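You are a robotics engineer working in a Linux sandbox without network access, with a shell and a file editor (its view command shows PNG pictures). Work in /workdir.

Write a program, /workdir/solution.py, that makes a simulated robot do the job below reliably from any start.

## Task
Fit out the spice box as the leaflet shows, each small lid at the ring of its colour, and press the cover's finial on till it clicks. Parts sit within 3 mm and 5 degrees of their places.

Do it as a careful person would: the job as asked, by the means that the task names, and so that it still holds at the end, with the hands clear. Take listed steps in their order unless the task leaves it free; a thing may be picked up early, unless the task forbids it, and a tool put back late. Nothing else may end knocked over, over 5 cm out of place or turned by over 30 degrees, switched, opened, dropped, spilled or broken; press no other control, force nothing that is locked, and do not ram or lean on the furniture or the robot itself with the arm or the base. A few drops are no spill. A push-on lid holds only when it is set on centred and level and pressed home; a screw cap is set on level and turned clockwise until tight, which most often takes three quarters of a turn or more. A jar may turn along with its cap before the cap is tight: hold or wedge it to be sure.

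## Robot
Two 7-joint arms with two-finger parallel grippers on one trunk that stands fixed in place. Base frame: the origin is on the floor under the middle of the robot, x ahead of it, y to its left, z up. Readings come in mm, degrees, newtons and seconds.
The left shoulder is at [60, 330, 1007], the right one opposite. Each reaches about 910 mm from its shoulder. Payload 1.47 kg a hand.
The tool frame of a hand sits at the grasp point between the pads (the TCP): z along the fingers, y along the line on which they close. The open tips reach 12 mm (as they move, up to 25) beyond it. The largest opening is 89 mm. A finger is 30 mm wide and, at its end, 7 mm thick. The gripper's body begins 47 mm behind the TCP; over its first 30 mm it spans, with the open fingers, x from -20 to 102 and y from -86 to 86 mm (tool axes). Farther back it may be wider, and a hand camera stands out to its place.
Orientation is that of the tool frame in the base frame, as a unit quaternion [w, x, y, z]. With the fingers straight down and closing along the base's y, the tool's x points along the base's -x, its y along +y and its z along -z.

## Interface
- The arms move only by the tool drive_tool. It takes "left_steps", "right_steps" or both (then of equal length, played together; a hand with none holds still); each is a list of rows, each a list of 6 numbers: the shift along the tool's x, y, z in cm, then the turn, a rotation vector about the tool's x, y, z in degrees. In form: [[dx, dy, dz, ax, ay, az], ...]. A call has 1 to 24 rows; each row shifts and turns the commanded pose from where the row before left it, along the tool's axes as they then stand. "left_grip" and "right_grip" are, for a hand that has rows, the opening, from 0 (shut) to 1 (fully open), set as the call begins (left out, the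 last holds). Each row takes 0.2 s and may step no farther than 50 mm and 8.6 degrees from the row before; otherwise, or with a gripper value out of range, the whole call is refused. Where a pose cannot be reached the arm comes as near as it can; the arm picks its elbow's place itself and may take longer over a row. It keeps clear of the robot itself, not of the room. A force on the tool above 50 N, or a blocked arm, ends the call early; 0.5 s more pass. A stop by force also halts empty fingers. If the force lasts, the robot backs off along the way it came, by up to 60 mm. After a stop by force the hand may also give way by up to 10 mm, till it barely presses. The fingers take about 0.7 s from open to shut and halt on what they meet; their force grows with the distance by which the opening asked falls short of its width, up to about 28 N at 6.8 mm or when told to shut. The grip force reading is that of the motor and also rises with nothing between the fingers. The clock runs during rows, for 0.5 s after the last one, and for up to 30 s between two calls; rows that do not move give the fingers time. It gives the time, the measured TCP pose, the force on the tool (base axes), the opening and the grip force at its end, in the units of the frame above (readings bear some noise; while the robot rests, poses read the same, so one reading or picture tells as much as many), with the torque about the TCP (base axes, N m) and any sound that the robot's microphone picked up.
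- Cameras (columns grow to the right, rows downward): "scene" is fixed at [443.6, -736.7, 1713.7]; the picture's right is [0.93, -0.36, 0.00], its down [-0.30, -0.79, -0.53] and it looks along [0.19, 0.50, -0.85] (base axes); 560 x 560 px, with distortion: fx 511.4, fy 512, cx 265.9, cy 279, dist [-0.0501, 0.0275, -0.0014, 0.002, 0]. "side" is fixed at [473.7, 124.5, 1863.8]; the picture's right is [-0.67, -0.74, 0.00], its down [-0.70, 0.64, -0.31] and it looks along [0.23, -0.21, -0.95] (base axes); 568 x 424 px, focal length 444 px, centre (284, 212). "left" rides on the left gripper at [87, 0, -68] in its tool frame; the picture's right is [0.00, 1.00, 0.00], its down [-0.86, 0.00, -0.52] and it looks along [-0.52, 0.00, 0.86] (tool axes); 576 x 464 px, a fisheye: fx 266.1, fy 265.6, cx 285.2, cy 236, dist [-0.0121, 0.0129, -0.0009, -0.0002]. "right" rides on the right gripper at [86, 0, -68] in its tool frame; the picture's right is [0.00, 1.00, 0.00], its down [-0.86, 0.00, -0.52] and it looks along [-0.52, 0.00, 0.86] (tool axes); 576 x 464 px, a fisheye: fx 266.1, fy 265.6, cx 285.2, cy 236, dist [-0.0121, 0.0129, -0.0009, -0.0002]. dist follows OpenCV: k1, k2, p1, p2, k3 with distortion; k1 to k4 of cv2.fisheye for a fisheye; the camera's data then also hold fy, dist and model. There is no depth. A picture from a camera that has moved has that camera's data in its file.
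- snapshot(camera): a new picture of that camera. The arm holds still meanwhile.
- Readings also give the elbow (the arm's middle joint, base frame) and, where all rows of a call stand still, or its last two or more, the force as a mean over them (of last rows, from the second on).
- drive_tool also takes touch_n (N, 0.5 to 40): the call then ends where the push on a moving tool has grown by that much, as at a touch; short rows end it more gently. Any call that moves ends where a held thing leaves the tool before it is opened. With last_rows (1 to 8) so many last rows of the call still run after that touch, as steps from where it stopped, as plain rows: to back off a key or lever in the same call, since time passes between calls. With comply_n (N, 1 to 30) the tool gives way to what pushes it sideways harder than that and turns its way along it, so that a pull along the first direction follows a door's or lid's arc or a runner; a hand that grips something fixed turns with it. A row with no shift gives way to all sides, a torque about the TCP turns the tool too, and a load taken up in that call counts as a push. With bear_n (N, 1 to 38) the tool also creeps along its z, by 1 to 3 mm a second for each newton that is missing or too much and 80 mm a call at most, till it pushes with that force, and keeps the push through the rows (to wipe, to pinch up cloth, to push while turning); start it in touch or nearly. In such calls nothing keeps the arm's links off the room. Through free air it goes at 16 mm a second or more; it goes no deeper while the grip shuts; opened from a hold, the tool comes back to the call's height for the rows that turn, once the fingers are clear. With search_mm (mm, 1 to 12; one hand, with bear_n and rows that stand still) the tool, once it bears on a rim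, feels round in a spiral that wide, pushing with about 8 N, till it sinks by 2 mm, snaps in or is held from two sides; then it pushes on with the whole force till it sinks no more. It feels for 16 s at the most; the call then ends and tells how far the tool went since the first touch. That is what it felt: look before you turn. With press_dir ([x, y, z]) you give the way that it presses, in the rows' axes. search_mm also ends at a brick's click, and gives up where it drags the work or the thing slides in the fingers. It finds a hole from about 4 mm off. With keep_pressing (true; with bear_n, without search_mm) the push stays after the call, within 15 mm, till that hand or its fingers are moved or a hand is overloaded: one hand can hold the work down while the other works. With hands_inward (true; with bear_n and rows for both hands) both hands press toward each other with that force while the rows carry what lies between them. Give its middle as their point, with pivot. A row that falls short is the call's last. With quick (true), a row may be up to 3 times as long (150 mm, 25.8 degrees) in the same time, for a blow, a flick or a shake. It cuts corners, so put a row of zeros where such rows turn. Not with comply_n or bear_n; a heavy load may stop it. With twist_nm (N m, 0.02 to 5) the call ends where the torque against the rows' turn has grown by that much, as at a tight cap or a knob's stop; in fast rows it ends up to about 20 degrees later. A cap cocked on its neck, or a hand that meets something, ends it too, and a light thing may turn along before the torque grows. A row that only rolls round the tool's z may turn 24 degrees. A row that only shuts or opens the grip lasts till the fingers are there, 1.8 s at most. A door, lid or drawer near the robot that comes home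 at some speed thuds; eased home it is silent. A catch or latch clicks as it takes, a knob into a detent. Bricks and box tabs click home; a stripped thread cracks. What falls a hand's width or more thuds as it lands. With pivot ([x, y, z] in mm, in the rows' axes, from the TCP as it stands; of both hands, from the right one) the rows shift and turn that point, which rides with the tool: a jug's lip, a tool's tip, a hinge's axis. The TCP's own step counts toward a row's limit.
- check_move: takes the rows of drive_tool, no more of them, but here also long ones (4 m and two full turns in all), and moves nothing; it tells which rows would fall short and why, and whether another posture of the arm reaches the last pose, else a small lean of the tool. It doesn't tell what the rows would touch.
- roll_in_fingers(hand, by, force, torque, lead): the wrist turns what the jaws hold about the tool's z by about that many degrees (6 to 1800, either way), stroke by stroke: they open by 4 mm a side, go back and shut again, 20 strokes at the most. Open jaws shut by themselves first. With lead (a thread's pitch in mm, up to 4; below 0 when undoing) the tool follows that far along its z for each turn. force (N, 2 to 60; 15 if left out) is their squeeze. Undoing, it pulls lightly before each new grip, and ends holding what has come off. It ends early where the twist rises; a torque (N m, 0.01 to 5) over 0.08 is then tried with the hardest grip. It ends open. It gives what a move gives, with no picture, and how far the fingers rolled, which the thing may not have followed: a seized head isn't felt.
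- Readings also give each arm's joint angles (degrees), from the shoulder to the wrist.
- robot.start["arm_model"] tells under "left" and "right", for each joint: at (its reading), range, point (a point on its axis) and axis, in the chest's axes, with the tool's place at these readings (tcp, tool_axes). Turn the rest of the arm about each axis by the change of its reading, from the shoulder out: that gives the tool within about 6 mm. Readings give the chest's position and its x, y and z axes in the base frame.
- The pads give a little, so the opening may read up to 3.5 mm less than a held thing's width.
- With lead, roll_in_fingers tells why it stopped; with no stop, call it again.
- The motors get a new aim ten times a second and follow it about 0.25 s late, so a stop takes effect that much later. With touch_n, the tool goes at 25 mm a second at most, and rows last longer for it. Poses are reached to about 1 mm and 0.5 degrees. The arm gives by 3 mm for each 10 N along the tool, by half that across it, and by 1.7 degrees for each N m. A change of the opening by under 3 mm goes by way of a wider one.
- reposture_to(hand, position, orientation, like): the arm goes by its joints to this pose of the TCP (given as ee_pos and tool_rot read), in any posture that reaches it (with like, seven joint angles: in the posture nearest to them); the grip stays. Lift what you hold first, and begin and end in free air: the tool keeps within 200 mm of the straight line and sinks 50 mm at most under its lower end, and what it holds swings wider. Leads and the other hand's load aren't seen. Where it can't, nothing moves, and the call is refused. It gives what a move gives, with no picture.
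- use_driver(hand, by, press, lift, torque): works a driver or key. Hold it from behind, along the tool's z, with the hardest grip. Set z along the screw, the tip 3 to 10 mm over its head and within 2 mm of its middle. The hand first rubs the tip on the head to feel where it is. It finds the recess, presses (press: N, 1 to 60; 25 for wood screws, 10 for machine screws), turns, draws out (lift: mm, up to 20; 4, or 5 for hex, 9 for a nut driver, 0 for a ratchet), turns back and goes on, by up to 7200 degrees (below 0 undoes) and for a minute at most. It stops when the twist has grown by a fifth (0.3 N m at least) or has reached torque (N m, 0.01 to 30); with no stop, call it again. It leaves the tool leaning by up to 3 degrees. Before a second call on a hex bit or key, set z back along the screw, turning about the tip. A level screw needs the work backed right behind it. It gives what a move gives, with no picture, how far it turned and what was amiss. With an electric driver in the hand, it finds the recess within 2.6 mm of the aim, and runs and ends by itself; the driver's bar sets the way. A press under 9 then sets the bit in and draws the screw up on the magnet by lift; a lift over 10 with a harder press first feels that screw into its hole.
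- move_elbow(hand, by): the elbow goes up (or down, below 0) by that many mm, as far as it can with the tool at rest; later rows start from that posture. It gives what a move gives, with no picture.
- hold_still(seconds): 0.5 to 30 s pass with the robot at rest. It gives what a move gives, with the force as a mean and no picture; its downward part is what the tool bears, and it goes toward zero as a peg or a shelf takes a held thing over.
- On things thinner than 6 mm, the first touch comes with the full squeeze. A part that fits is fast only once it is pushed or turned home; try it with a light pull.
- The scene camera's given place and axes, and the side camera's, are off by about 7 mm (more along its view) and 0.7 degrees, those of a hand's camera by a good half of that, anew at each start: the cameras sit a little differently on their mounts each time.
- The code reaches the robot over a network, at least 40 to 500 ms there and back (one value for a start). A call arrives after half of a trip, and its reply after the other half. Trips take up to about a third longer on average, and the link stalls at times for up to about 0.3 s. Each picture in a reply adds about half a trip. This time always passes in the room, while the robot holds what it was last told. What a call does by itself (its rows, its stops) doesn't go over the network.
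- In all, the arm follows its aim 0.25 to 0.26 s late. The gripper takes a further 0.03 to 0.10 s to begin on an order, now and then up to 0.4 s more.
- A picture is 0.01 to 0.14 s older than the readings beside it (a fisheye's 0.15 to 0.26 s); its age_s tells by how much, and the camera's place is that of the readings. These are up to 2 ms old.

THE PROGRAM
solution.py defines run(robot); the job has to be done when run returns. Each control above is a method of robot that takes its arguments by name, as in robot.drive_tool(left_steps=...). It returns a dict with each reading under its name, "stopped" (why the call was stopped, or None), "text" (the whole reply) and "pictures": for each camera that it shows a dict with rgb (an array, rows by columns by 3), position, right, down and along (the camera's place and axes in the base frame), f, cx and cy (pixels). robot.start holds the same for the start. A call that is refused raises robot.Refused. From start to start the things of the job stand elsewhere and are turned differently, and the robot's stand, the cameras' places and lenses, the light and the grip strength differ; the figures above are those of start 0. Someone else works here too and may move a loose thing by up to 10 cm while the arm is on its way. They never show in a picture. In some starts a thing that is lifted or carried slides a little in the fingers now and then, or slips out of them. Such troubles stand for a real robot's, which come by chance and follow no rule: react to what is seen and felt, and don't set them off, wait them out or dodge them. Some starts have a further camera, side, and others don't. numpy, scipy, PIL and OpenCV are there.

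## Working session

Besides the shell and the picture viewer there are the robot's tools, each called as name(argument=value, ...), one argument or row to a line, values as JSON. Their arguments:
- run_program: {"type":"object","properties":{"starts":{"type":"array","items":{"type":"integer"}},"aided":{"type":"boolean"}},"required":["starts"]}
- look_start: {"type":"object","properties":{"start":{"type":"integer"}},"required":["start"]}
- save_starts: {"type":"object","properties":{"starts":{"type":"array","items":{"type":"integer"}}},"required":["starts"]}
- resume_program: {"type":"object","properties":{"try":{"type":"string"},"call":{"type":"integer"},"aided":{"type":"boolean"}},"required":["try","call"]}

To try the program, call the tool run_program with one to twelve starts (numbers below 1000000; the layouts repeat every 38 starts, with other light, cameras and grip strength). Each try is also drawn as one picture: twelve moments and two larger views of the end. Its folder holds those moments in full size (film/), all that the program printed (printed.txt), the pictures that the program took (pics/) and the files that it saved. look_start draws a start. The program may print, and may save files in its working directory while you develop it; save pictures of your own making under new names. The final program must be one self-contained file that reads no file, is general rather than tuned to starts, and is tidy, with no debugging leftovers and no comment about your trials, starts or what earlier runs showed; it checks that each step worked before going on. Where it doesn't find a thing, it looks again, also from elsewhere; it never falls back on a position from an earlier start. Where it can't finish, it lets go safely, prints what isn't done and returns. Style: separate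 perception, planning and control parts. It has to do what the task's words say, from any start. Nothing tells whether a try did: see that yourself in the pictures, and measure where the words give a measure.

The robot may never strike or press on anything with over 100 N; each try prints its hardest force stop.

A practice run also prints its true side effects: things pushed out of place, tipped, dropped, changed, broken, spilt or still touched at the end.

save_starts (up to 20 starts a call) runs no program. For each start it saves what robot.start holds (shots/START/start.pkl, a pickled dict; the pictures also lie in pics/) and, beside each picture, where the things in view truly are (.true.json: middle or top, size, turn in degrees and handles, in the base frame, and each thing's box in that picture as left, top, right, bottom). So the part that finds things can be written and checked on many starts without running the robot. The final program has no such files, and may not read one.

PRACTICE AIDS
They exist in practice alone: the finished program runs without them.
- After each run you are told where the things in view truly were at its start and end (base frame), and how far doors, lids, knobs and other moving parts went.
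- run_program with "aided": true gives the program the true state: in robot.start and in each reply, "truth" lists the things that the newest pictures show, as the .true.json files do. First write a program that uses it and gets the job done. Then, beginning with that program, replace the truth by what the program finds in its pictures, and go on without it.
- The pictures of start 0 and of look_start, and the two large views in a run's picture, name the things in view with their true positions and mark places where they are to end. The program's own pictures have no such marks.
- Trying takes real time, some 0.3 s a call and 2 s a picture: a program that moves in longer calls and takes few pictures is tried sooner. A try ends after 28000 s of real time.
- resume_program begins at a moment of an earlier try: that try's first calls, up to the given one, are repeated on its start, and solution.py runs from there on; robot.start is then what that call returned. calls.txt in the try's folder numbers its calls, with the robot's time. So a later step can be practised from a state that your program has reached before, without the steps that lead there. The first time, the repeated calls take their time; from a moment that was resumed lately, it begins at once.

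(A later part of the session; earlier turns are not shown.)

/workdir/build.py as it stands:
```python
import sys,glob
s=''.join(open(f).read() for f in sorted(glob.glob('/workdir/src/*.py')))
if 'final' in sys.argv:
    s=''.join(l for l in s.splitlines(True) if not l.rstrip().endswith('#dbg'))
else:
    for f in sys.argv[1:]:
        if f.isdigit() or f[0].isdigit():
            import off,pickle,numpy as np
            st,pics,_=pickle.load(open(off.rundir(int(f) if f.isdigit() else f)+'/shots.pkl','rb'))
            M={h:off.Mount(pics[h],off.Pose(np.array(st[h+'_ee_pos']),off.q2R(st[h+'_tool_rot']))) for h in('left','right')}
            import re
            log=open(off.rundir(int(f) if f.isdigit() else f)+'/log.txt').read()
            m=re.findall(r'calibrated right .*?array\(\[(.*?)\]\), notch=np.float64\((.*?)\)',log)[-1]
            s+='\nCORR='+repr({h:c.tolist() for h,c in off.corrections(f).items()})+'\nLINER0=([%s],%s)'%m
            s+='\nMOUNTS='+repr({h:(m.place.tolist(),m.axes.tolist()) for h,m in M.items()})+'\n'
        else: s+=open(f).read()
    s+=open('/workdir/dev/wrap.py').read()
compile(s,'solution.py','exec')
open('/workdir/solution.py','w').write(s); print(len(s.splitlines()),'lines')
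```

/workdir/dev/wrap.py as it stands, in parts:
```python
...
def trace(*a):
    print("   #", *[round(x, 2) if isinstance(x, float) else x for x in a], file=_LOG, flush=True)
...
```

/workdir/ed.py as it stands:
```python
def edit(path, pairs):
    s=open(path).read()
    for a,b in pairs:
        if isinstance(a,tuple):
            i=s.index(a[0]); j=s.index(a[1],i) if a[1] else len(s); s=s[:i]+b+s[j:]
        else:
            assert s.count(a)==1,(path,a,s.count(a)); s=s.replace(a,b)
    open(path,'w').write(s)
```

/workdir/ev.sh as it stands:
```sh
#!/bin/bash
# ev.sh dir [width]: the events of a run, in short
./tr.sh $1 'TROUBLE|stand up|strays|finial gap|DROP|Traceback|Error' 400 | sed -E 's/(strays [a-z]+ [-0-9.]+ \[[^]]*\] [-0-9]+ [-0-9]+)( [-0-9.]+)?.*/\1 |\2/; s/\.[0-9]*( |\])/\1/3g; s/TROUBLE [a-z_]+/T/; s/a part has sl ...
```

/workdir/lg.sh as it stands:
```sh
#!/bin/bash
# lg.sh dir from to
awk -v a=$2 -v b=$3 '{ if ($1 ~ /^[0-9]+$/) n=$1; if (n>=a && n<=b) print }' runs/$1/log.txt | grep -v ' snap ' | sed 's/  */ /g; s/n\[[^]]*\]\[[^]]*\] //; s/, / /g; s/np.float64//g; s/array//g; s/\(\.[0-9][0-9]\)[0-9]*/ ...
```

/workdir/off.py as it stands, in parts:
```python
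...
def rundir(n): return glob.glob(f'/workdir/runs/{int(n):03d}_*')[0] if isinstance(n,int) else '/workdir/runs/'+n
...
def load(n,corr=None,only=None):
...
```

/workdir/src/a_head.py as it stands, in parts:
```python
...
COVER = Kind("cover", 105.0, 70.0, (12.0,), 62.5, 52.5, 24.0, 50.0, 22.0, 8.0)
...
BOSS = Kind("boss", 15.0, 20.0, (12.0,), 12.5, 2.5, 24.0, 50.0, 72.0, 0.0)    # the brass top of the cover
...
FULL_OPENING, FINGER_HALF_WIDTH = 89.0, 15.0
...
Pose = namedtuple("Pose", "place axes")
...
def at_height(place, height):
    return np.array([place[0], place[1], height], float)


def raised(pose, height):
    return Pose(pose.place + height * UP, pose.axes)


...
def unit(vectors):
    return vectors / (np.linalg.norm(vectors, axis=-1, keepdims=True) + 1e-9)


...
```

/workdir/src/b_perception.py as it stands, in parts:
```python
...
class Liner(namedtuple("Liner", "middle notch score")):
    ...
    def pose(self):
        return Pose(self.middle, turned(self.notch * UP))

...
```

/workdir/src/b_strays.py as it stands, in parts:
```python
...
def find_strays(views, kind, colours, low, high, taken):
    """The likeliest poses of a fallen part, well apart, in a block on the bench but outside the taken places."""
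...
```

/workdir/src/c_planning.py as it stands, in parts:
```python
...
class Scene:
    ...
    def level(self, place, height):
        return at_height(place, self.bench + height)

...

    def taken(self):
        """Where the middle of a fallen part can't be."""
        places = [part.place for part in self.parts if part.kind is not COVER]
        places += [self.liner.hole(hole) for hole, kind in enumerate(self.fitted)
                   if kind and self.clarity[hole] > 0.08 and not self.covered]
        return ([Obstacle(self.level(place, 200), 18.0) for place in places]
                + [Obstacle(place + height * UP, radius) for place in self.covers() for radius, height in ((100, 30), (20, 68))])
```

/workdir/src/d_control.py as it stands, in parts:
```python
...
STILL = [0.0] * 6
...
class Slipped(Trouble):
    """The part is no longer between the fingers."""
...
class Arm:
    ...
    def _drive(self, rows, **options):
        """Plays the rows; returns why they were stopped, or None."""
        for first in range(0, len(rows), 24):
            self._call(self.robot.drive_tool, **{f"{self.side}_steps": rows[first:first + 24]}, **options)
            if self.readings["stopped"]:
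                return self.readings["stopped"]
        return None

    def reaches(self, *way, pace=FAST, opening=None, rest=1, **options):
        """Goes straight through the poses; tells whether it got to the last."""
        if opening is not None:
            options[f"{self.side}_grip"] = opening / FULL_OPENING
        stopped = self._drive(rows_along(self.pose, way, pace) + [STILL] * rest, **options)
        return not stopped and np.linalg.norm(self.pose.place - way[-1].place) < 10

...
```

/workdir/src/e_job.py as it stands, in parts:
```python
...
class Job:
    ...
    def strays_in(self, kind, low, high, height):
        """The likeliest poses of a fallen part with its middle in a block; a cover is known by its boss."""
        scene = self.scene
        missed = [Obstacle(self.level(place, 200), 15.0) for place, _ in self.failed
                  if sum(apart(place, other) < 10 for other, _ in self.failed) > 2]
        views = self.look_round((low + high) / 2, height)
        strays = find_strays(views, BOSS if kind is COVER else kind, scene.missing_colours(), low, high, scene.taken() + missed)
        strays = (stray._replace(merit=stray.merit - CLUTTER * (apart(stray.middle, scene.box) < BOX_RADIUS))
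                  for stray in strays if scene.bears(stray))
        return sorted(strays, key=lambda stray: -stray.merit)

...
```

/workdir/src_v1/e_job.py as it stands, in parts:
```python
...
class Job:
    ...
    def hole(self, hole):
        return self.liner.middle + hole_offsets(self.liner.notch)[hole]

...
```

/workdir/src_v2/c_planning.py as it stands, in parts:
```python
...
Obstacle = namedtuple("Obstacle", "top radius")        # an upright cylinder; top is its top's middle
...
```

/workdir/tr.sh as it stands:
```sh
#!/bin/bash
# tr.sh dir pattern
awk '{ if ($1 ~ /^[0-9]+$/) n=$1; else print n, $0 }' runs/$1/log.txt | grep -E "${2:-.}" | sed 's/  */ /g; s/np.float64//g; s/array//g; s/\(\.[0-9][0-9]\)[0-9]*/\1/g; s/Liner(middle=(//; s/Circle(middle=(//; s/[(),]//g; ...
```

```bash
cd /workdir; for s in 0 2 32 36 37 5 9; do echo "== $s"; ./ev.sh 034_start$s 130 | grep -v strays; done; echo == 12; ./ev.sh 034_start12 150
```

```text
== 0
280 DROP cup [617.7 8.9 841] 0.1
280 T slip [617.7 8.9 841] 431.4
623 DROP finial [766.2 -149.3 879] 0.0
623 T slip [766.2 -149.3 879] 924.4
== 2
44 T the fingers missed the liner 104.3
71 DROP liner [803.8 46.4 819] 0.0
71 T slip [803.8 46.4 819] 156.7
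232 DROP cup [733.3 -225.2 844] 0.0
232 T slip [733.3 -225.2 844] 486.2
291 stand up cup [737.75 -203.98 769] 25 -0 0 right cost 3 w 46 z [0 0 -1] x [1 -0 0] spot [660 -278 739] z [0 0 -0] x [0 0 0] lef
437 T slip [683.1 210.4 847] 934.7
598 DROP lid [608.3 -205.4 833] 0.1
598 T slip [608.3 -205.4 833] 1255.2
660 DROP lid [832.1 -182.9 854] 0.0
660 T slip [832.1 -182.9 854] 1385.1
719 stand up lid [824.59 -184.15 792] 1 -143 0 right cost 2 w 14 z [0 0 -0] x [0 0 0] spot [615 -199 739] z [0 0 -0] x [0 0 0] lef
1000 DROP finial [774.1 -151.9 879] 0.0
1000 T slip [774.1 -151.9 879] 2089.5
== 32
146 DROP cup [593.9 -46.2 844] 0.0
146 T slip [593.9 -46.2 844] 313.6
196 T the cup is not where it was 414.6
648 DROP finial [693. -155.3 882] 0.1
648 T slip [693. -155.3 882] 1293.0
711 finial gap [-0.03 -0.08 -0] True
== 36
47 DROP liner [739.5 -114.6 804] 0.2
47 T slip [739.5 -114.6 804] 89.5
253 DROP cup [619.2 12.6 839] 0.0
253 T slip [619.2 12.6 839] 410.3
583 DROP finial [721.1 -165.2 885] 0.0
583 T slip [721.1 -165.2 885] 904.5
645 stand up finial [691.96 -181.96 823] 1 -109 0 right cost 0 w 26 z [0 0 -0] x [0 0 0] spot [615 -181 739] z [0 0 -0] x [0 0 0] 
703 finial gap [-0.02 0.68 -0] True
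== 37
245 DROP cup [735.6 -209.2 843] 0.1
245 T slip [735.6 -209.2 843] 408.6
304 stand up cup [705.89 -214.32 787] 0 -60 0 right cost 0 w 46 z [0 0 -0] x [0 0 0] spot [615 -154 739] z [0 0 -0] x [0 0 0] left
499 DROP lid [721.1 -244.7 851] 0.0
499 T slip [721.1 -244.7 851] 824.4
588 DROP lid [564.2 -298.7 834] 0.0
588 T slip [564.2 -298.7 834] 960.3
778 finial gap [-0.4 -0.04 -0] True
== 5
47 DROP liner [763.2 143.9 821] 0.0
47 T slip [763.2 143.9 821] 85.7
273 DROP cup [725.8 -228.2 842] 0.0
273 T slip [725.8 -228.2 842] 415.5
332 stand up cup [721.24 -181.17 777] 0 -103 0 right cost 0 w 46 z [0 0 -1] x [0 0 0] spot [600 -151 740] z [-0 -0 -1] x [0 0 -0] 
514 DROP lid [828. -127.2 827] 0.2
514 T slip [828. -127.2 827] 811.5
620 DROP lid [778.7 -220.4 827] 0.1
620 T slip [778.7 -220.4 827] 961.1
810 finial gap [-0. 0.53 -0] True
== 9
262 DROP cup [625.6 296.5 806] 0.0
262 T slip [625.6 296.5 806] 430.3
570 DROP cover [830.3 -417.6 894] 0.1
570 T slip [830.3 -417.6 894] 901.9
680 DROP finial [773.8 -147.9 879] 0.2
680 T slip [773.8 -147.9 879] 1071.5
== 12
381 DROP lid [597. -367.7 837] 0.0
381 T slip [597. -367.7 837] 737.3
428 strays lid 0.96 [593. -388 752] 2 93 | 0.42
567 DROP cover [765.8 -148.5 890] 0.0
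567 T slip [765.8 -148.5 890] 1089.1
599 strays boss 0.41 [642. -208 754] 27 -19 | 0.35
611 strays boss
623 strays boss 0.37 [642. -208 754] 32 -28 | 0.29
635 strays boss
683 strays boss 0.29 [753. -451 835] 38 -3 | 0.29
695 strays boss 0.26 [758. -374 841] 40 -4 | 0.25
713 strays boss 0.26 [764. -124 853] 42 29 | 0.25
725 strays boss 0.24 [759. 159 833] 44 -5 | 0.24
738 strays boss 0.29 [768. 294 813] 45 -6 | 0.26
754 strays boss 0.31 [974. -617 833] 42 -2 | 0.29
766 strays boss 0.29 [968. -479 851] 45 -4 | 0.28
778 strays boss 0.25 [751. -67 785] 44 103 | 0.24
790 strays boss 0.26 [966. 127 840] 44 -5 | 0.25
803 strays boss 0.33 [976. 367 810] 45 0 | 0.29
807 T the box is not where it was 1800.0
839 strays boss 0.34 [641. -208 753] 20 -30 | 0.28
851 strays boss 0.14 [644. -211 756] 44 -41 |
899 strays boss 0.3 [725. -459 831] 46 -2 | 0.29
914 strays boss 0.27 [757. -373 842] 40 -4 | 0.26
929 strays boss 0.25 [758. -131 862] 44 34 | 0.25
941 strays boss 0.26 [759. 165 833] 45 -3 | 0.24
954 strays boss 0.28 [749. 142 826] 43 0 | 0.27
967 strays boss 0.29 [987. -609 823] 43 2 | 0.27
979 strays boss 0.27 [970. -478 850] 45 -4 | 0.26
991 strays boss 0.25 [748. -72 790] 44 104 | 0.24
1003 strays boss 0.26 [964. 124 844] 44 -2 | 0.24
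1019 strays boss 0.34 [981. 384 807] 41 -4 | 0.29
1031 strays boss 0.16 [995. 388 831] 43 -2 | 0.15
1035 T the box is not where it was 2471.2
1067 strays boss 0.38 [642. -207 757] 12 -63 | 0.28
1079 strays boss
1127 strays boss 0.3 [751. -473 836] 39 -1 | 0.29
1142 strays boss 0.26 [753. -374 845] 42 -2 | 0.25
1157 strays boss 0.23 [758. -288 856] 44 0 | 0.23
1169 strays boss 0.23 [759. 7 856] 37 -6 | 0.22
1182 strays boss 0.27 [768. 294 814] 45 -6 | 0.27
1195 strays boss 0.28 [971. -562 828] 44 -4 | 0.27
1207 strays boss 0.29 [971. -462 850] 45 -7 | 0.28
1217 Traceback most recent call last:
1217 strays = self.strays_inkind self.levelplace - SEARCH_HALF 0 self.levelplace + SEARCH_HALF height - 15 height
1217 File "solution.py" line 1398 in strays_in
1217 if s.last["clock"] > 3000: raise RuntimeError"cut off"
1217 RuntimeError: cut off
```

View /workdir/runs/034_start12/film.png

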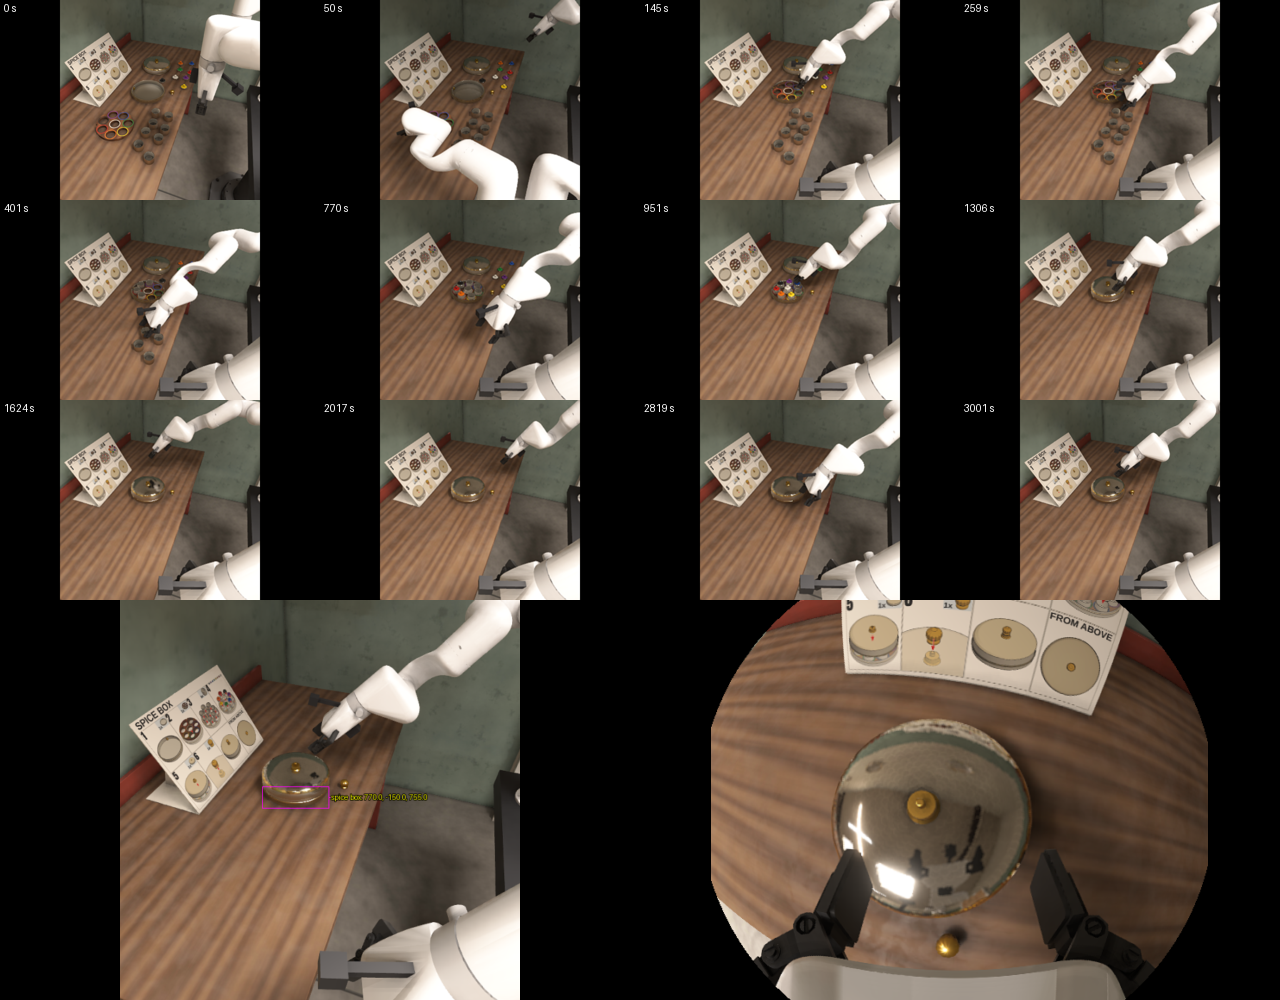

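```bash
cd /workdir && ./tr.sh 034_start12 'part (finial|cover)|strays boss|pick (cover|finial)' 260 | head -20; ./lg.sh 034_start2 30 48 200; cat t25.py | head -60
```

```text
118 part cover [820. -458.] 0.18 
118 part finial [626. -198.] 0.2 
315 part cover [821. -459.] 0.18 
315 part finial [627. -198.] 0.2 
416 part cover [821. -459.] 0.18 
416 part finial [627. -198.] 0.2 
537 part cover [820. -458.] 0.18 
537 part finial [626. -198.] 0.2 
561 pick cover [823.46 -458.41 802.2] score=0.70 [3.46 -0.41 62.5] 38 -9.57
587 part finial [627. -198.] 0.2 
599 strays boss 0.41 [642. -208. 754.] 27 -19 0.35 [643. -207. 756.] 4 155 0.3 [646. -208. 762.] 14 -55 0.28 [858. -169. 796.] 45 -17
611 strays boss
623 strays boss 0.37 [642. -208. 754.] 32 -28 0.29 [643. -208. 756.] 27 -91 0.28 [646. -209. 762.] 28 -42 0.27 [877. -162. 755.] 44 3
635 strays boss
671 part finial [627. -198.] 0.21 
683 strays boss 0.29 [753. -451. 835.] 38 -3 0.29 [754. -466. 833.] 39 -1 0.26 [758. -686. 826.] 43 -3 0.26 [760. -630. 828.] 35 0
695 strays boss 0.26 [758. -374. 841.] 40 -4 0.25 [757. -358. 842.] 40 0 0.24 [764. -386. 862.] 44 -6 0.23 [762. -399. 847.] 44 3
713 strays boss 0.26 [764. -124. 853.] 42 29 0.25 [750. -291. 864.] 41 -3 0.23 [758. -280. 859.] 39 -3 0.23 [743. -42. 861.] 45 4
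725 strays boss 0.24 [759. 159. 833.] 44 -5 0.24 [760. 8. 857.] 38 -6 0.23 [735. 157. 856.] 42 -1 0.23 [764. 98. 826.] 42 1
738 strays boss 0.29 [768. 294. 813.] 45 -6 0.26 [752. 200. 813.] 40 -1 0.25 [758. 152. 805.] 39 -7 0.24 [757. 367. 800.] 44 -7
 # box Circle(middle=([ 776.42 -150.26 769.95]) score=0.66) -0.29
32 79.7 l 10 {'grip': 1.0} [729.7 145.3 896.2] F [0.8 -0.8 1.0] o 88.8 0.0 [-26 41 47 99 -62 25 40] 
 # liner Liner(middle=([804.06 124.48 763.95]) notch=(25.5) score=0.80)
 # liner_pose 8 0.08 [805.43 124.6 754.95] 0.38
35 85.8 l 5 {'grip': 1.0} [727.3 146.2 827.2] F [-0.3 -0.1 0.0] o 88.8 0.0 [-19 45 37 98 -72 17 50] 
36 88.0 l 6 {'grip': 1.0} [659.8 165.4 944.6] F [0.5 0.6 -0.5] o 88.8 0.0 [-41 24 58 117 -51 20 37] 
37 90.3 l 0 [658.9 165.2 941.8] F [0.3 -0.1 0.3] o 88.8 0.1 [ 14 13 2 121 0 12 0] 
38 92.7 l 7 [729.3 146.6 830.1] F [-0.3 0.0 -0.5] o 88.8 0.0 [ 15 37 0 105 -2 3 2] 
 # liner_pose 8 0.06 [805.05 124.58 755.49] 0.25
41 98.5 l 6 {'grip': 0.94} [762.3 144.4 790.6] F [-0.6 -0.1 0.1] o 83.8 0.1 [ -2 50 18 98 -7 -7 -14] 
42 100.7 l 6 {'touch_n': 4} [762.8 146.0 770.0] F [-0.5 -0.1 0.0] o 83.8 0.1 [ -2 52 18 97 -8 -7 -15] 
43 102.5 l 1 {'grip': 0.0} [762.8 147.2 771.8] F [-1.5 1.6 2.4] o 0.0 22.6 [ -2 52 18 97 -8 -8 -15] 
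44 104.3 l 1 {'grip': 0.94} [762.1 146.2 769.3] F [0.6 0.7 0.5] o 84.0 0.1 [ -2 52 18 97 -8 -8 -15] 
 # TROUBLE seat_liner the fingers missed the liner 104.3
45 106.1 l 4 [762.4 146.2 900.3] F [0.4 0.4 0.8] o 84.0 0.0 [ -6 36 22 100 -6 5 -13] 
46 107.3 r 1 [469.8 -480.0 1020.0] F [0.3 0.4 -0.6] o 88.7 0.2 [-17 -30 -4 151 3 25 -8] 
47 109.1 l 4 {'grip': 1.0} [684.1 167.6 894.6] F [-0.3 -1.0 -0.9] o 88.7 0.2 [ 10 22 4 117 -7 7 6] 
from off import *
cases=[('030_start14',533,(676,69,764),15),('030_start14',517,(640,50,0),120),('030_start14',593,(619,74,758),15),('030_start14',771,(771,-150,762),15),('030_start14',301,(707,-68,0),120),('026_start7',552,(732,-202,771),15),('026_start11',826,(727,-204,774),15),('026_start11',687,(701,-150,771),15),('030_start14',724,(667,323,758),15)]
for run,a,m,h in cases:
    allk=[s[0] for s in pickle.load(open(rundir(run)+'/shots.pkl','rb'))[2]]
    ka=[k for k in allk if k<=a][-4:]
    V=load(run,only=ka); m=np.array(m,float)
    print(run,a,end=' '); t=time.time()
    find_strays([V[k] for k in ka],CUP,[],at_height(m-h,740),m+15 if h==15 else at_height(m+h,810),[])
V=load('030_start14',only=(762,765,768,771)); L=Liner(np.array([771.4,-149.9,760.23]),0.6,1)
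for h in range(8): hole_content(list(V.values()),L,h)
```

```bash
cd /workdir && ./tr.sh 034_start2 'liner' 200 | sed -n 3,12p; python3 - <<'E'
from ed import edit
edit('src/c_planning.py', [('''    def taken(self):
        """Where the middle of a fallen part can't be."""
''','''    def taken(self, kind):
        """Where the middle of a fallen part can't be; a cover may lie over anything, but its boss stays high."""
        if kind is COVER:
            return [Obstacle(self.level(self.box, 45), np.inf)]
'''),('''        places += [self.liner.hole(hole) for hole, kind in enumerate(self.fitted)
                   if kind and self.clarity[hole] > 0.08 and not self.covered]''','''        places += [self.liner.hole(hole) for hole, top in enumerate(self.fitted)
                   if top and self.clarity[hole] > 0.08 and not self.covered]''')])
edit('src/e_job.py', [('scene.taken() + missed','scene.taken(kind) + missed')])
E
python3 build.py; cat > t26.py <<'E'
from off import *
for run,a,m,h in [('034_start12',599,(766,-148,0),120),('034_start12',623,(770,-150,0),120),('034_start12',839,(770,-150,0),120)]:
    allk=[s[0] for s in pickle.load(open(rundir(run)+'/shots.pkl','rb'))[2]]
    ka=[k for k in allk if k<=a][-4:]
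    V=load(run,only=ka); m=np.array(m,float)
    print(run,a,end=' ')
    find_strays([V[k] for k in ka],BOSS,[],at_height(m-h,740),at_height(m+h,860),[Obstacle(np.array([770,-150,785.]),np.inf)])
E
python3 t26.py
```

```text
34 liner_pose 8 0.08 [805.43 124.6 754.95] 0.38
40 liner_pose 8 0.06 [805.05 124.58 755.49] 0.25
44 TROUBLE seat_liner the fingers missed the liner 104.3
49 liner [862.4  93.3  763.95] notch=21.0 score=0.81
49 liner_pose 8 0.09 [867.02 91.6 755.15] 0.25
52 liner_pose 8 0.03 [866.17 91.87 755.68] 0.46
61 liner [863.06 92.48 763.95] notch=19.5 score=0.79
61 liner_pose 8 0.05 [866.55 91.55 755.44] 0.24
64 liner_pose 8 0.06 [866.37 92.03 755.9] 0.18
71 DROP liner [803.8 46.4 819.9] 0.0
1934 lines
034_start12 599   # strays boss (np.float64(0.71), array([ 769., -150.,  821.]), 1, 37) (np.float64(0.51), array([ 769., -149.,  822.]), 26, 165) (np.float64(0.5), array([ 769., -150.,  821.]), 30, -122) (np.float64(0.47), array([ 771., -150.,  817.]), 25, -75)
034_start12 623   # strays boss (np.float64(0.72), array([ 769., -150.,  820.]), 1, 68) (np.float64(0.5), array([ 769., -149.,  820.]), 25, -155) (np.float64(0.49), array([ 769., -150.,  821.]), 25, -73) (np.float64(0.45), array([ 769., -149.,  822.]), 30, 127)
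034_start12 839   # strays boss (np.float64(0.73), array([ 769., -149.,  821.]), 1, 131) (np.float64(0.52), array([ 769., -150.,  821.]), 29, -77) (np.float64(0.51), array([ 769., -150.,  822.]), 27, 178) (np.float64(0.45), array([ 769., -149.,  821.]), 29, 113)
```

```bash
cd /workdir && cat > dev/cover.py <<'E'


# ---- development: the cover, then the finial, dropped on purpose near the box ----
_plain_carry, _state = Job.carry, {}
def _carry(self, arm, goal):
    name = self.hold.part.kind.name
    if name in ("cover", "finial") and name not in _state:
        _state[name] = 1
        rng = np.random.default_rng(int(abs(self.scene.box[0] * 977 + self.scene.box[1] * 131)))
        way = rng.choice([0, 6, 15, 30, 50, 80, 120, 170]) if name == "cover" else rng.uniform(0, 90)
        back = unit(at_height(arm.pose.place - goal.place, 0))
        _plain_carry(self, arm, Pose(goal.place + way * back, goal.axes))
        width, arm.load = arm.load, None
        arm._drive([STILL], **{f"{arm.side}_grip": min((width + 14) / FULL_OPENING, 1)})
        arm.reaches(raised(arm.pose, 25))
        arm._drive([STILL], **{f"{arm.side}_grip": 0.0})
        trace("DROP", name, way, arm.pose.place, arm.opening)
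        raise Slipped(arm.pose.place)
    return _plain_carry(self, arm, goal)
Job.carry = _carry
E
python3 build.py dev/cover.py
```

```text
1954 lines
```

run_program(
  starts=[12,1,3,4,6,8,10,13,28],
  aided=true,
)

```text
start 12: the program ran to its end; ended at 348 s after 169 calls; force stops 0; side effects: none; picture: runs/035_start12/film.png
truly, at the start (base frame, mm): spice box middle [770.0, -150.0, 755.0], turned -90.0 degrees; wooden liner middle [831.0, 157.0, 748.0], turned -65.0 degrees; spice cup middle [594.0, 279.0, 758.0], turned -111.0 degrees; white cup lid middle [653.0, -369.0, 753.0], turned -87.0 degrees; spice cup middle [589.0, 172.0, 758.0], turned -91.0 degrees; red cup lid middle [570.0, -460.0, 753.0], turned -95.0 degrees; spice cup middle [578.0, 108.0, 758.0], turned -85.0 degrees; orange cup lid middle [665.0, -564.0, 753.0], turned -75.0 degrees; spice cup middle [586.0, 18.0, 758.0], turned -80.0 degrees; yellow cup lid middle [573.0, -283.0, 753.0], turned -77.0 degrees; spice cup middle [662.0, 238.0, 758.0], turned -90.0 degrees; green cup lid middle [646.0, -475.0, 753.0], turned -82.0 degrees; spice cup middle [660.0, 157.0, 758.0], turned -97.0 degrees; blue cup lid middle [583.0, -589.0, 753.0], turned -104.0 degrees; spice cup middle [645.0, 92.0, 758.0], turned -89.0 degrees; purple cup lid middle [583.0, -386.0, 753.0], turned -106.0 degrees
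truly, at the end (base frame, mm): spice box middle [713.0, -339.0, 755.0], turned -84.0 degrees; wooden liner middle [828.0, 154.0, 748.0], turned -70.0 degrees; spice cup middle [594.0, 279.0, 758.0], turned -111.0 degrees; white cup lid middle [618.0, -418.0, 753.0], turned -96.0 degrees; spice cup middle [589.0, 172.0, 758.0], turned -91.0 degrees; red cup lid middle [570.0, -460.0, 753.0], turned -95.0 degrees; spice cup middle [578.0, 108.0, 758.0], turned -85.0 degrees; orange cup lid middle [665.0, -564.0, 753.0], turned -75.0 degrees; spice cup middle [586.0, 18.0, 758.0], turned -80.0 degrees; yellow cup lid middle [573.0, -283.0, 753.0], turned -77.0 degrees; spice cup middle [662.0, 238.0, 758.0], turned -90.0 degrees; green cup lid middle [641.0, -481.0, 753.0], turned -91.0 degrees; spice cup middle [660.0, 157.0, 758.0], turned -97.0 degrees; blue cup lid middle [583.0, -589.0, 753.0], turned -104.0 degrees; spice cup middle [645.0, 92.0, 758.0], turned -89.0 degrees; purple cup lid middle [583.0, -386.0, 753.0], turned -106.0 degrees
Not done: liner, cups, lids, cover, finial; the liner or the box is out of reach.
real 411 cpu 52 clock 348.1 calls 169

start 1: the program ran to its end; ended at 3003 s after 1446 calls; force stops 0; side effects: sb grip on the floor; picture: runs/035_start1/film.png
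truly, at the start (base frame, mm): spice box middle [770.0, -150.0, 755.0], turned -90.0 degrees; wooden liner middle [845.0, 168.0, 748.0], turned -77.0 degrees; spice cup middle [600.0, 281.0, 758.0], turned -93.0 degrees; white cup lid middle [658.0, -382.0, 753.0], turned -87.0 degrees; spice cup middle [590.0, 199.0, 758.0], turned -107.0 degrees; red cup lid middle [577.0, -466.0, 753.0], turned -78.0 degrees; spice cup middle [595.0, 91.0, 758.0], turned -78.0 degrees; orange cup lid middle [702.0, -580.0, 753.0], turned -74.0 degrees; spice cup middle [587.0, -54.0, 758.0], turned -115.0 degrees; yellow cup lid middle [571.0, -325.0, 753.0], turned -87.0 degrees; spice cup middle [688.0, 294.0, 758.0], turned -89.0 degrees; green cup lid middle [650.0, -469.0, 753.0], turned -91.0 degrees; spice cup middle [683.0, 182.0, 758.0], turned -100.0 degrees; blue cup lid middle [626.0, -572.0, 753.0], turned -91.0 degrees; spice cup middle [670.0, 80.0, 758.0], turned -94.0 degrees; purple cup lid middle [589.0, -395.0, 753.0], turned -88.0 degrees
truly, at the end (base frame, mm): spice box middle [770.0, -150.0, 755.0], turned -90.0 degrees; wooden liner middle [769.0, -151.0, 752.0], turned -89.0 degrees; spice cup middle [832.0, -178.0, 762.0], turned -102.0 degrees; white cup lid middle [770.0, -150.0, 787.0], turned -68.0 degrees; spice cup middle [729.0, -205.0, 762.0], turned -140.0 degrees; red cup lid middle [831.0, -119.0, 787.0], turned -47.0 degrees; spice cup middle [770.0, -150.0, 762.0], turned -103.0 degrees; orange cup lid middle [784.0, -83.0, 787.0], turned -36.0 degrees; spice cup middle [784.0, -84.0, 762.0], turned -134.0 degrees; yellow cup lid middle [726.0, -97.0, 787.0], turned -71.0 degrees; spice cup middle [702.0, -153.0, 762.0], turned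 -131.0 degrees; green cup lid middle [703.0, -152.0, 787.0], turned -63.0 degrees; spice cup middle [726.0, -98.0, 762.0], turned -121.0 degrees; blue cup lid middle [730.0, -204.0, 787.0], turned -57.0 degrees; spice cup middle [786.0, -217.0, 762.0], turned -117.0 degrees; purple cup lid middle [787.0, -217.0, 787.0], turned -72.0 degrees
Traceback (most recent call last):
  File "solution.py", line 1937, in run
    _run(spy)
    ~~~~^^^^^
  File "solution.py", line 1863, in run
    steps[name]()
    ~~~~~~~~~~~^^
  File "solution.py", line 1792, in fit_finial
    self.persist(self.press_finial)
    ~~~~~~~~~~~~^^^^^^^^^^^^^^^^^^^
  File "solution.py", line 1627, in persist
    return step(*arguments)
  File "solution.py", line 1797, in press_finial
    self.set_finial()
    ~~~~~~~~~~~~~~~^^
  File "solution.py", line 1813, in set_finial
    finial, seat = self.find(FINIAL), self.level(scene.box, FINIAL.seat)
                   ~~~~~~~~~^^^^^^^^
  File "solution.py", line 1493, in find
    self.take_stock(kind)
    ~~~~~~~~~~~~~~~^^^^^^
  File "solution.py", line 1485, in take_stock
    stray = self.next_stray(kind)
  File "solution.py", line 1444, in next_stray
    return stray or self.search_stray(kind, SEARCH_PLACES if scene.is_short_of(kind) else ())
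                    ~~~~~~~~~~~~~~~~~^^^^^^^^^^^^^^^^^^^^^^^^^^^^^^^^^^^^^^^^^^^^^^^^^^^^^^^^
  File "solution.py", line 1420, in search_stray
    strays = self.strays_in(kind, self.level(place - SEARCH_HALF, 0), self.level(place + SEARCH_HALF, height - 15), height)
  File "solution.py", line 1400, in strays_in
    views = self.look_round((low + high) / 2, height)
  File "solution.py", line 1320, in look_round
    return [self.look_at(arm, place, height + 135, *stance) for stance in ROUND_VIEWS]
            ~~~~~~~~~~~~^^^^^^^^^^^^^^^^^^^^^^^^^^^^^^^^^^^
  File "solution.py", line 1315, in look_at
    return self.look_from(arm, eye, swing, tilt)
           ~~~~~~~~~~~~~~^^^^^^^^^^^^^^^^^^^^^^^
  File "solution.py", line 1310, in look_from
    return arm.look()
           ~~~~~~~~^^
  File "solution.py", line 1254, in look
    self._call(self.robot.hold_still, seconds=0.9)
    ~~~~~~~~~~^^^^^^^^^^^^^^^^^^^^^^^^^^^^^^^^^^^^
  File "solution.py", line 1150, in _call
    reply = control(**arguments)
  File "solution.py", line 1905, in call
    if s.last["clock"] > 3000: raise RuntimeError("cut off")
                               ^^^^^^^^^^^^^^^^^^^^^^^^^^^^^
RuntimeError: cut off
real 3956 cpu 1031 clock 3002.6 calls 1447

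start 3: the program ran to its end; ended at 1649 s after 975 calls; force stops 0; side effects: none; picture: runs/035_start3/film.png
truly, at the start (base frame, mm): spice box middle [770.0, -150.0, 755.0], turned -90.0 degrees; wooden liner middle [832.0, 108.0, 748.0], turned -73.0 degrees; spice cup middle [661.0, 304.0, 758.0], turned -98.0 degrees; white cup lid middle [682.0, -364.0, 753.0], turned -84.0 degrees; spice cup middle [570.0, 192.0, 758.0], turned -89.0 degrees; red cup lid middle [579.0, -463.0, 753.0], turned -103.0 degrees; spice cup middle [565.0, 81.0, 758.0], turned -100.0 degrees; orange cup lid middle [664.0, -585.0, 753.0], turned -117.0 degrees; spice cup middle [578.0, -33.0, 758.0], turned -109.0 degrees; yellow cup lid middle [575.0, -320.0, 753.0], turned -69.0 degrees; spice cup middle [584.0, 262.0, 758.0], turned -94.0 degrees; green cup lid middle [661.0, -482.0, 753.0], turned -83.0 degrees; spice cup middle [657.0, 194.0, 758.0], turned -101.0 degrees; blue cup lid middle [575.0, -583.0, 753.0], turned -74.0 degrees; spice cup middle [637.0, 69.0, 758.0], turned -107.0 degrees; purple cup lid middle [586.0, -390.0, 753.0], turned -90.0 degrees
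truly, at the end (base frame, mm): spice box middle [770.0, -150.0, 755.0], turned -90.0 degrees; wooden liner middle [771.0, -149.0, 752.0], turned -90.0 degrees; spice cup middle [703.0, -148.0, 762.0], turned -140.0 degrees; white cup lid middle [771.0, -150.0, 787.0], turned -65.0 degrees; spice cup middle [729.0, -97.0, 762.0], turned -116.0 degrees; red cup lid middle [832.0, -120.0, 787.0], turned -73.0 degrees; spice cup middle [786.0, -216.0, 762.0], turned -132.0 degrees; orange cup lid middle [787.0, -83.0, 787.0], turned -76.0 degrees; spice cup middle [831.0, -179.0, 762.0], turned -99.0 degrees; yellow cup lid middle [730.0, -97.0, 787.0], turned -50.0 degrees; spice cup middle [728.0, -202.0, 762.0], turned -136.0 degrees; green cup lid middle [704.0, -148.0, 787.0], turned -53.0 degrees; spice cup middle [771.0, -150.0, 762.0], turned -131.0 degrees; blue cup lid middle [729.0, -202.0, 787.0], turned -37.0 degrees; spice cup middle [786.0, -83.0, 762.0], turned -135.0 degrees; purple cup lid middle [786.0, -216.0, 787.0], turned -74.0 degrees
real 2143 cpu 279 clock 1649.0 calls 975

start 4: the program ran to its end; ended at 1578 s after 951 calls; force stops 0; side effects: none; picture: runs/035_start4/film.png
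truly, at the start (base frame, mm): spice box middle [792.0, -149.0, 755.0], turned -92.0 degrees; wooden liner middle [887.0, 147.0, 748.0], turned -38.0 degrees; spice cup middle [664.0, 313.0, 758.0], turned -68.0 degrees; white cup lid middle [660.0, -382.0, 753.0], turned -89.0 degrees; spice cup middle [578.0, 196.0, 758.0], turned -89.0 degrees; red cup lid middle [564.0, -455.0, 753.0], turned -84.0 degrees; spice cup middle [585.0, 128.0, 758.0], turned -78.0 degrees; orange cup lid middle [666.0, -541.0, 753.0], turned -86.0 degrees; spice cup middle [588.0, -93.0, 758.0], turned -62.0 degrees; yellow cup lid middle [581.0, -314.0, 753.0], turned -99.0 degrees; spice cup middle [657.0, 228.0, 758.0], turned -100.0 degrees; green cup lid middle [646.0, -456.0, 753.0], turned -85.0 degrees; spice cup middle [664.0, 163.0, 758.0], turned -91.0 degrees; blue cup lid middle [593.0, -545.0, 753.0], turned -112.0 degrees; spice cup middle [567.0, 35.0, 758.0], turned -106.0 degrees; purple cup lid middle [592.0, -383.0, 753.0], turned -90.0 degrees
truly, at the end (base frame, mm): spice box middle [792.0, -149.0, 755.0], turned -92.0 degrees; wooden liner middle [792.0, -148.0, 752.0], turned -92.0 degrees; spice cup middle [725.0, -145.0, 762.0], turned -105.0 degrees; spice cup middle [749.0, -200.0, 762.0], turned -124.0 degrees; red cup lid middle [854.0, -121.0, 787.0], turned -56.0 degrees; spice cup middle [806.0, -215.0, 762.0], turned -113.0 degrees; orange cup lid middle [810.0, -84.0, 787.0], turned -42.0 degrees; spice cup middle [855.0, -121.0, 762.0], turned -72.0 degrees; spice cup middle [753.0, -93.0, 762.0], turned -127.0 degrees; green cup lid middle [726.0, -145.0, 787.0], turned -60.0 degrees; spice cup middle [793.0, -148.0, 762.0], turned -115.0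 degrees; blue cup lid middle [750.0, -201.0, 787.0], turned -79.0 degrees; spice cup middle [810.0, -83.0, 762.0], turned -134.0 degrees; purple cup lid middle [806.0, -216.0, 787.0], turned -76.0 degrees; spice cup middle [852.0, -180.0, 762.0], turned -41.0 degrees; black cup lid middle [853.0, -179.0, 787.0], turned -88.0 degrees
real 2029 cpu 257 clock 1577.7 calls 951

start 6: the program ran to its end; ended at 1439 s after 833 calls; force stops 0; side effects: none; picture: runs/035_start6/film.png
truly, at the start (base frame, mm): spice box middle [770.0, -150.0, 755.0], turned -90.0 degrees; wooden liner middle [815.0, 147.0, 748.0], turned -56.0 degrees; spice cup middle [563.0, 251.0, 758.0], turned -96.0 degrees; white cup lid middle [669.0, -392.0, 753.0], turned -86.0 degrees; spice cup middle [586.0, 172.0, 758.0], turned -86.0 degrees; red cup lid middle [575.0, -475.0, 753.0], turned -89.0 degrees; spice cup middle [597.0, 103.0, 758.0], turned -99.0 degrees; orange cup lid middle [659.0, -551.0, 753.0], turned -92.0 degrees; spice cup middle [605.0, -85.0, 758.0], turned -119.0 degrees; yellow cup lid middle [615.0, -229.0, 753.0], turned -94.0 degrees; spice cup middle [631.0, 254.0, 758.0], turned -104.0 degrees; green cup lid middle [646.0, -478.0, 753.0], turned -72.0 degrees; spice cup middle [662.0, 158.0, 758.0], turned -90.0 degrees; blue cup lid middle [714.0, -636.0, 753.0], turned -53.0 degrees; spice cup middle [589.0, 20.0, 758.0], turned -85.0 degrees; purple cup lid middle [580.0, -321.0, 753.0], turned -90.0 degrees
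truly, at the end (base frame, mm): spice box middle [770.0, -150.0, 755.0], turned -90.0 degrees; wooden liner middle [770.0, -150.0, 752.0], turned -89.0 degrees; spice cup middle [729.0, -203.0, 762.0], turned -134.0 degrees; white cup lid middle [771.0, -152.0, 787.0], turned -67.0 degrees; spice cup middle [728.0, -98.0, 762.0], turned -108.0 degrees; red cup lid middle [831.0, -121.0, 787.0], turned -58.0 degrees; spice cup middle [787.0, -217.0, 762.0], turned -130.0 degrees; orange cup lid middle [785.0, -85.0, 787.0], turned -52.0 degrees; spice cup middle [831.0, -121.0, 762.0], turned -128.0 degrees; yellow cup lid middle [729.0, -97.0, 787.0], turned -85.0 degrees; spice cup middle [704.0, -152.0, 762.0], turned -148.0 degrees; green cup lid middle [704.0, -151.0, 787.0], turned -42.0 degrees; spice cup middle [771.0, -151.0, 762.0], turned -113.0 degrees; blue cup lid middle [729.0, -203.0, 787.0], turned -18.0 degrees; spice cup middle [785.0, -84.0, 762.0], turned -112.0 degrees; purple cup lid middle [787.0, -217.0, 787.0], turned -82.0 degrees
real 1760 cpu 214 clock 1438.9 calls 833

start 8: the program ran to its end; ended at 1163 s after 718 calls; force stops 0; side effects: none; picture: runs/035_start8/film.png
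truly, at the start (base frame, mm): spice box middle [770.0, -150.0, 755.0], turned -90.0 degrees; wooden liner middle [833.0, 139.0, 748.0], turned -71.0 degrees; spice cup middle [584.0, 278.0, 758.0], turned -101.0 degrees; white cup lid middle [669.0, -382.0, 753.0], turned -94.0 degrees; spice cup middle [573.0, 165.0, 758.0], turned -69.0 degrees; red cup lid middle [564.0, -463.0, 753.0], turned -89.0 degrees; spice cup middle [572.0, 92.0, 758.0], turned -96.0 degrees; orange cup lid middle [665.0, -562.0, 753.0], turned -59.0 degrees; spice cup middle [586.0, -17.0, 758.0], turned -124.0 degrees; yellow cup lid middle [574.0, -234.0, 753.0], turned -100.0 degrees; spice cup middle [663.0, 260.0, 758.0], turned -95.0 degrees; green cup lid middle [658.0, -457.0, 753.0], turned -102.0 degrees; spice cup middle [665.0, 174.0, 758.0], turned -80.0 degrees; blue cup lid middle [579.0, -599.0, 753.0], turned -86.0 degrees; spice cup middle [667.0, 90.0, 758.0], turned -85.0 degrees; purple cup lid middle [573.0, -357.0, 753.0], turned -101.0 degrees
truly, at the end (base frame, mm): spice box middle [770.0, -150.0, 755.0], turned -90.0 degrees; wooden liner middle [770.0, -150.0, 752.0], turned -90.0 degrees; spice cup middle [703.0, -151.0, 762.0], turned -143.0 degrees; white cup lid middle [772.0, -150.0, 787.0], turned -75.0 degrees; spice cup middle [728.0, -97.0, 762.0], turned -94.0 degrees; red cup lid middle [832.0, -120.0, 787.0], turned -60.0 degrees; spice cup middle [786.0, -216.0, 762.0], turned -127.0 degrees; orange cup lid middle [785.0, -85.0, 787.0], turned -19.0 degrees; spice cup middle [832.0, -179.0, 762.0], turned -113.0 degrees; yellow cup lid middle [729.0, -97.0, 787.0], turned -91.0 degrees; spice cup middle [729.0, -203.0, 762.0], turned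 -130.0 degrees; green cup lid middle [704.0, -151.0, 787.0], turned -75.0 degrees; spice cup middle [772.0, -150.0, 762.0], turned -106.0 degrees; blue cup lid middle [730.0, -203.0, 787.0], turned -48.0 degrees; spice cup middle [786.0, -84.0, 762.0], turned -111.0 degrees; purple cup lid middle [787.0, -215.0, 787.0], turned -89.0 degrees
real 1516 cpu 186 clock 1162.7 calls 718

start 10: the program ran to its end; ended at 1177 s after 715 calls; force stops 0; side effects: none; picture: runs/035_start10/film.png
truly, at the start (base frame, mm): spice box middle [749.0, -154.0, 755.0], turned -90.0 degrees; wooden liner middle [839.0, 90.0, 748.0], turned -75.0 degrees; spice cup middle [585.0, 278.0, 758.0], turned -79.0 degrees; white cup lid middle [687.0, -374.0, 753.0], turned -110.0 degrees; spice cup middle [571.0, 180.0, 758.0], turned -80.0 degrees; red cup lid middle [586.0, -476.0, 753.0], turned -65.0 degrees; spice cup middle [582.0, 101.0, 758.0], turned -85.0 degrees; orange cup lid middle [662.0, -534.0, 753.0], turned -76.0 degrees; spice cup middle [583.0, -17.0, 758.0], turned -75.0 degrees; yellow cup lid middle [592.0, -290.0, 753.0], turned -110.0 degrees; spice cup middle [724.0, 288.0, 758.0], turned -113.0 degrees; green cup lid middle [665.0, -460.0, 753.0], turned -101.0 degrees; spice cup middle [656.0, 150.0, 758.0], turned -79.0 degrees; blue cup lid middle [580.0, -590.0, 753.0], turned -88.0 degrees; spice cup middle [659.0, 64.0, 758.0], turned -98.0 degrees; purple cup lid middle [570.0, -375.0, 753.0], turned -97.0 degrees
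truly, at the end (base frame, mm): spice box middle [749.0, -154.0, 755.0], turned -90.0 degrees; wooden liner middle [750.0, -154.0, 752.0], turned -90.0 degrees; spice cup middle [682.0, -154.0, 762.0], turned -119.0 degrees; white cup lid middle [751.0, -154.0, 787.0], turned -92.0 degrees; spice cup middle [708.0, -102.0, 762.0], turned -105.0 degrees; red cup lid middle [812.0, -124.0, 787.0], turned -34.0 degrees; spice cup middle [766.0, -220.0, 762.0], turned -116.0 degrees; orange cup lid middle [766.0, -88.0, 787.0], turned -38.0 degrees; spice cup middle [812.0, -184.0, 762.0], turned -63.0 degrees; yellow cup lid middle [708.0, -102.0, 787.0], turned -95.0 degrees; spice cup middle [709.0, -207.0, 762.0], turned -149.0 degrees; green cup lid middle [683.0, -155.0, 787.0], turned -72.0 degrees; spice cup middle [751.0, -154.0, 762.0], turned -104.0 degrees; blue cup lid middle [709.0, -207.0, 787.0], turned -51.0 degrees; spice cup middle [765.0, -87.0, 762.0], turned -121.0 degrees; purple cup lid middle [766.0, -220.0, 787.0], turned -83.0 degrees
real 1483 cpu 155 clock 1176.8 calls 715

start 13: the program ran to its end; ended at 1729 s after 1072 calls; force stops 1, the hardest at 50 N; side effects: none; picture: runs/035_start13/film.png
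truly, at the start (base frame, mm): spice box middle [807.0, -150.0, 755.0], turned -89.0 degrees; wooden liner middle [857.0, 130.0, 748.0], turned -73.0 degrees; spice cup middle [606.0, 306.0, 758.0], turned -74.0 degrees; white cup lid middle [665.0, -379.0, 753.0], turned -89.0 degrees; spice cup middle [581.0, 164.0, 758.0], turned -95.0 degrees; red cup lid middle [591.0, -462.0, 753.0], turned -84.0 degrees; spice cup middle [568.0, 93.0, 758.0], turned -96.0 degrees; orange cup lid middle [657.0, -565.0, 753.0], turned -64.0 degrees; spice cup middle [583.0, -80.0, 758.0], turned -123.0 degrees; yellow cup lid middle [584.0, -287.0, 753.0], turned -80.0 degrees; spice cup middle [628.0, 231.0, 758.0], turned -91.0 degrees; green cup lid middle [670.0, -446.0, 753.0], turned -91.0 degrees; spice cup middle [688.0, 154.0, 758.0], turned -95.0 degrees; blue cup lid middle [569.0, -566.0, 753.0], turned -82.0 degrees; spice cup middle [567.0, 16.0, 758.0], turned -78.0 degrees; purple cup lid middle [588.0, -356.0, 753.0], turned -91.0 degrees
truly, at the end (base frame, mm): spice box middle [808.0, -150.0, 755.0], turned -88.0 degrees; wooden liner middle [807.0, -149.0, 752.0], turned -89.0 degrees; spice cup middle [740.0, -150.0, 762.0], turned -119.0 degrees; white cup lid middle [808.0, -148.0, 787.0], turned -68.0 degrees; spice cup middle [765.0, -96.0, 762.0], turned -121.0 degrees; red cup lid middle [869.0, -119.0, 787.0], turned -56.0 degrees; spice cup middle [808.0, -148.0, 762.0], turned -124.0 degrees; orange cup lid middle [821.0, -82.0, 787.0], turned -20.0 degrees; spice cup middle [870.0, -178.0, 762.0], turned -139.0 degrees; yellow cup lid middle [765.0, -96.0, 787.0], turned -66.0 degrees; spice cup middle [766.0, -203.0, 762.0], turned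 -126.0 degrees; green cup lid middle [741.0, -150.0, 787.0], turned -65.0 degrees; spice cup middle [824.0, -216.0, 762.0], turned -124.0 degrees; blue cup lid middle [766.0, -203.0, 787.0], turned -47.0 degrees; spice cup middle [821.0, -82.0, 762.0], turned -110.0 degrees; purple cup lid middle [825.0, -216.0, 787.0], turned -80.0 degrees
Not done: finial; the right arm can't get to [ 733. -246.  805.].
real 2241 cpu 321 clock 1729.1 calls 1072

start 28: the program ran to its end; ended at 1742 s after 1054 calls; force stops 0; side effects: none; picture: runs/035_start28/film.png
truly, at the start (base frame, mm): spice box middle [819.0, -154.0, 755.0], turned -92.0 degrees; wooden liner middle [835.0, 146.0, 748.0], turned -62.0 degrees; spice cup middle [596.0, 306.0, 758.0], turned -92.0 degrees; white cup lid middle [651.0, -393.0, 753.0], turned -96.0 degrees; spice cup middle [591.0, 162.0, 758.0], turned -77.0 degrees; red cup lid middle [574.0, -483.0, 753.0], turned -101.0 degrees; spice cup middle [562.0, 92.0, 758.0], turned -86.0 degrees; orange cup lid middle [652.0, -583.0, 753.0], turned -80.0 degrees; spice cup middle [618.0, -110.0, 758.0], turned -118.0 degrees; yellow cup lid middle [567.0, -269.0, 753.0], turned -95.0 degrees; spice cup middle [648.0, 239.0, 758.0], turned -84.0 degrees; green cup lid middle [652.0, -469.0, 753.0], turned -90.0 degrees; spice cup middle [663.0, 156.0, 758.0], turned -90.0 degrees; blue cup lid middle [576.0, -599.0, 753.0], turned -82.0 degrees; spice cup middle [582.0, -20.0, 758.0], turned -107.0 degrees; purple cup lid middle [576.0, -363.0, 753.0], turned -91.0 degrees
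truly, at the end (base frame, mm): spice box middle [819.0, -153.0, 755.0], turned -92.0 degrees; wooden liner middle [819.0, -154.0, 752.0], turned -92.0 degrees; spice cup middle [752.0, -151.0, 762.0], turned -139.0 degrees; white cup lid middle [819.0, -153.0, 787.0], turned -75.0 degrees; spice cup middle [779.0, -99.0, 762.0], turned -105.0 degrees; red cup lid middle [881.0, -126.0, 787.0], turned -70.0 degrees; spice cup middle [819.0, -153.0, 762.0], turned -108.0 degrees; orange cup lid middle [838.0, -89.0, 787.0], turned -40.0 degrees; spice cup middle [881.0, -127.0, 762.0], turned -127.0 degrees; yellow cup lid middle [780.0, -99.0, 787.0], turned -85.0 degrees; spice cup middle [775.0, -205.0, 762.0], turned -116.0 degrees; green cup lid middle [752.0, -151.0, 787.0], turned -62.0 degrees; spice cup middle [831.0, -221.0, 762.0], turned -114.0 degrees; blue cup lid middle [776.0, -206.0, 787.0], turned -48.0 degrees; spice cup middle [837.0, -89.0, 762.0], turned -132.0 degrees; purple cup lid middle [832.0, -221.0, 787.0], turned -80.0 degrees
real 2239 cpu 295 clock 1741.7 calls 1054
```

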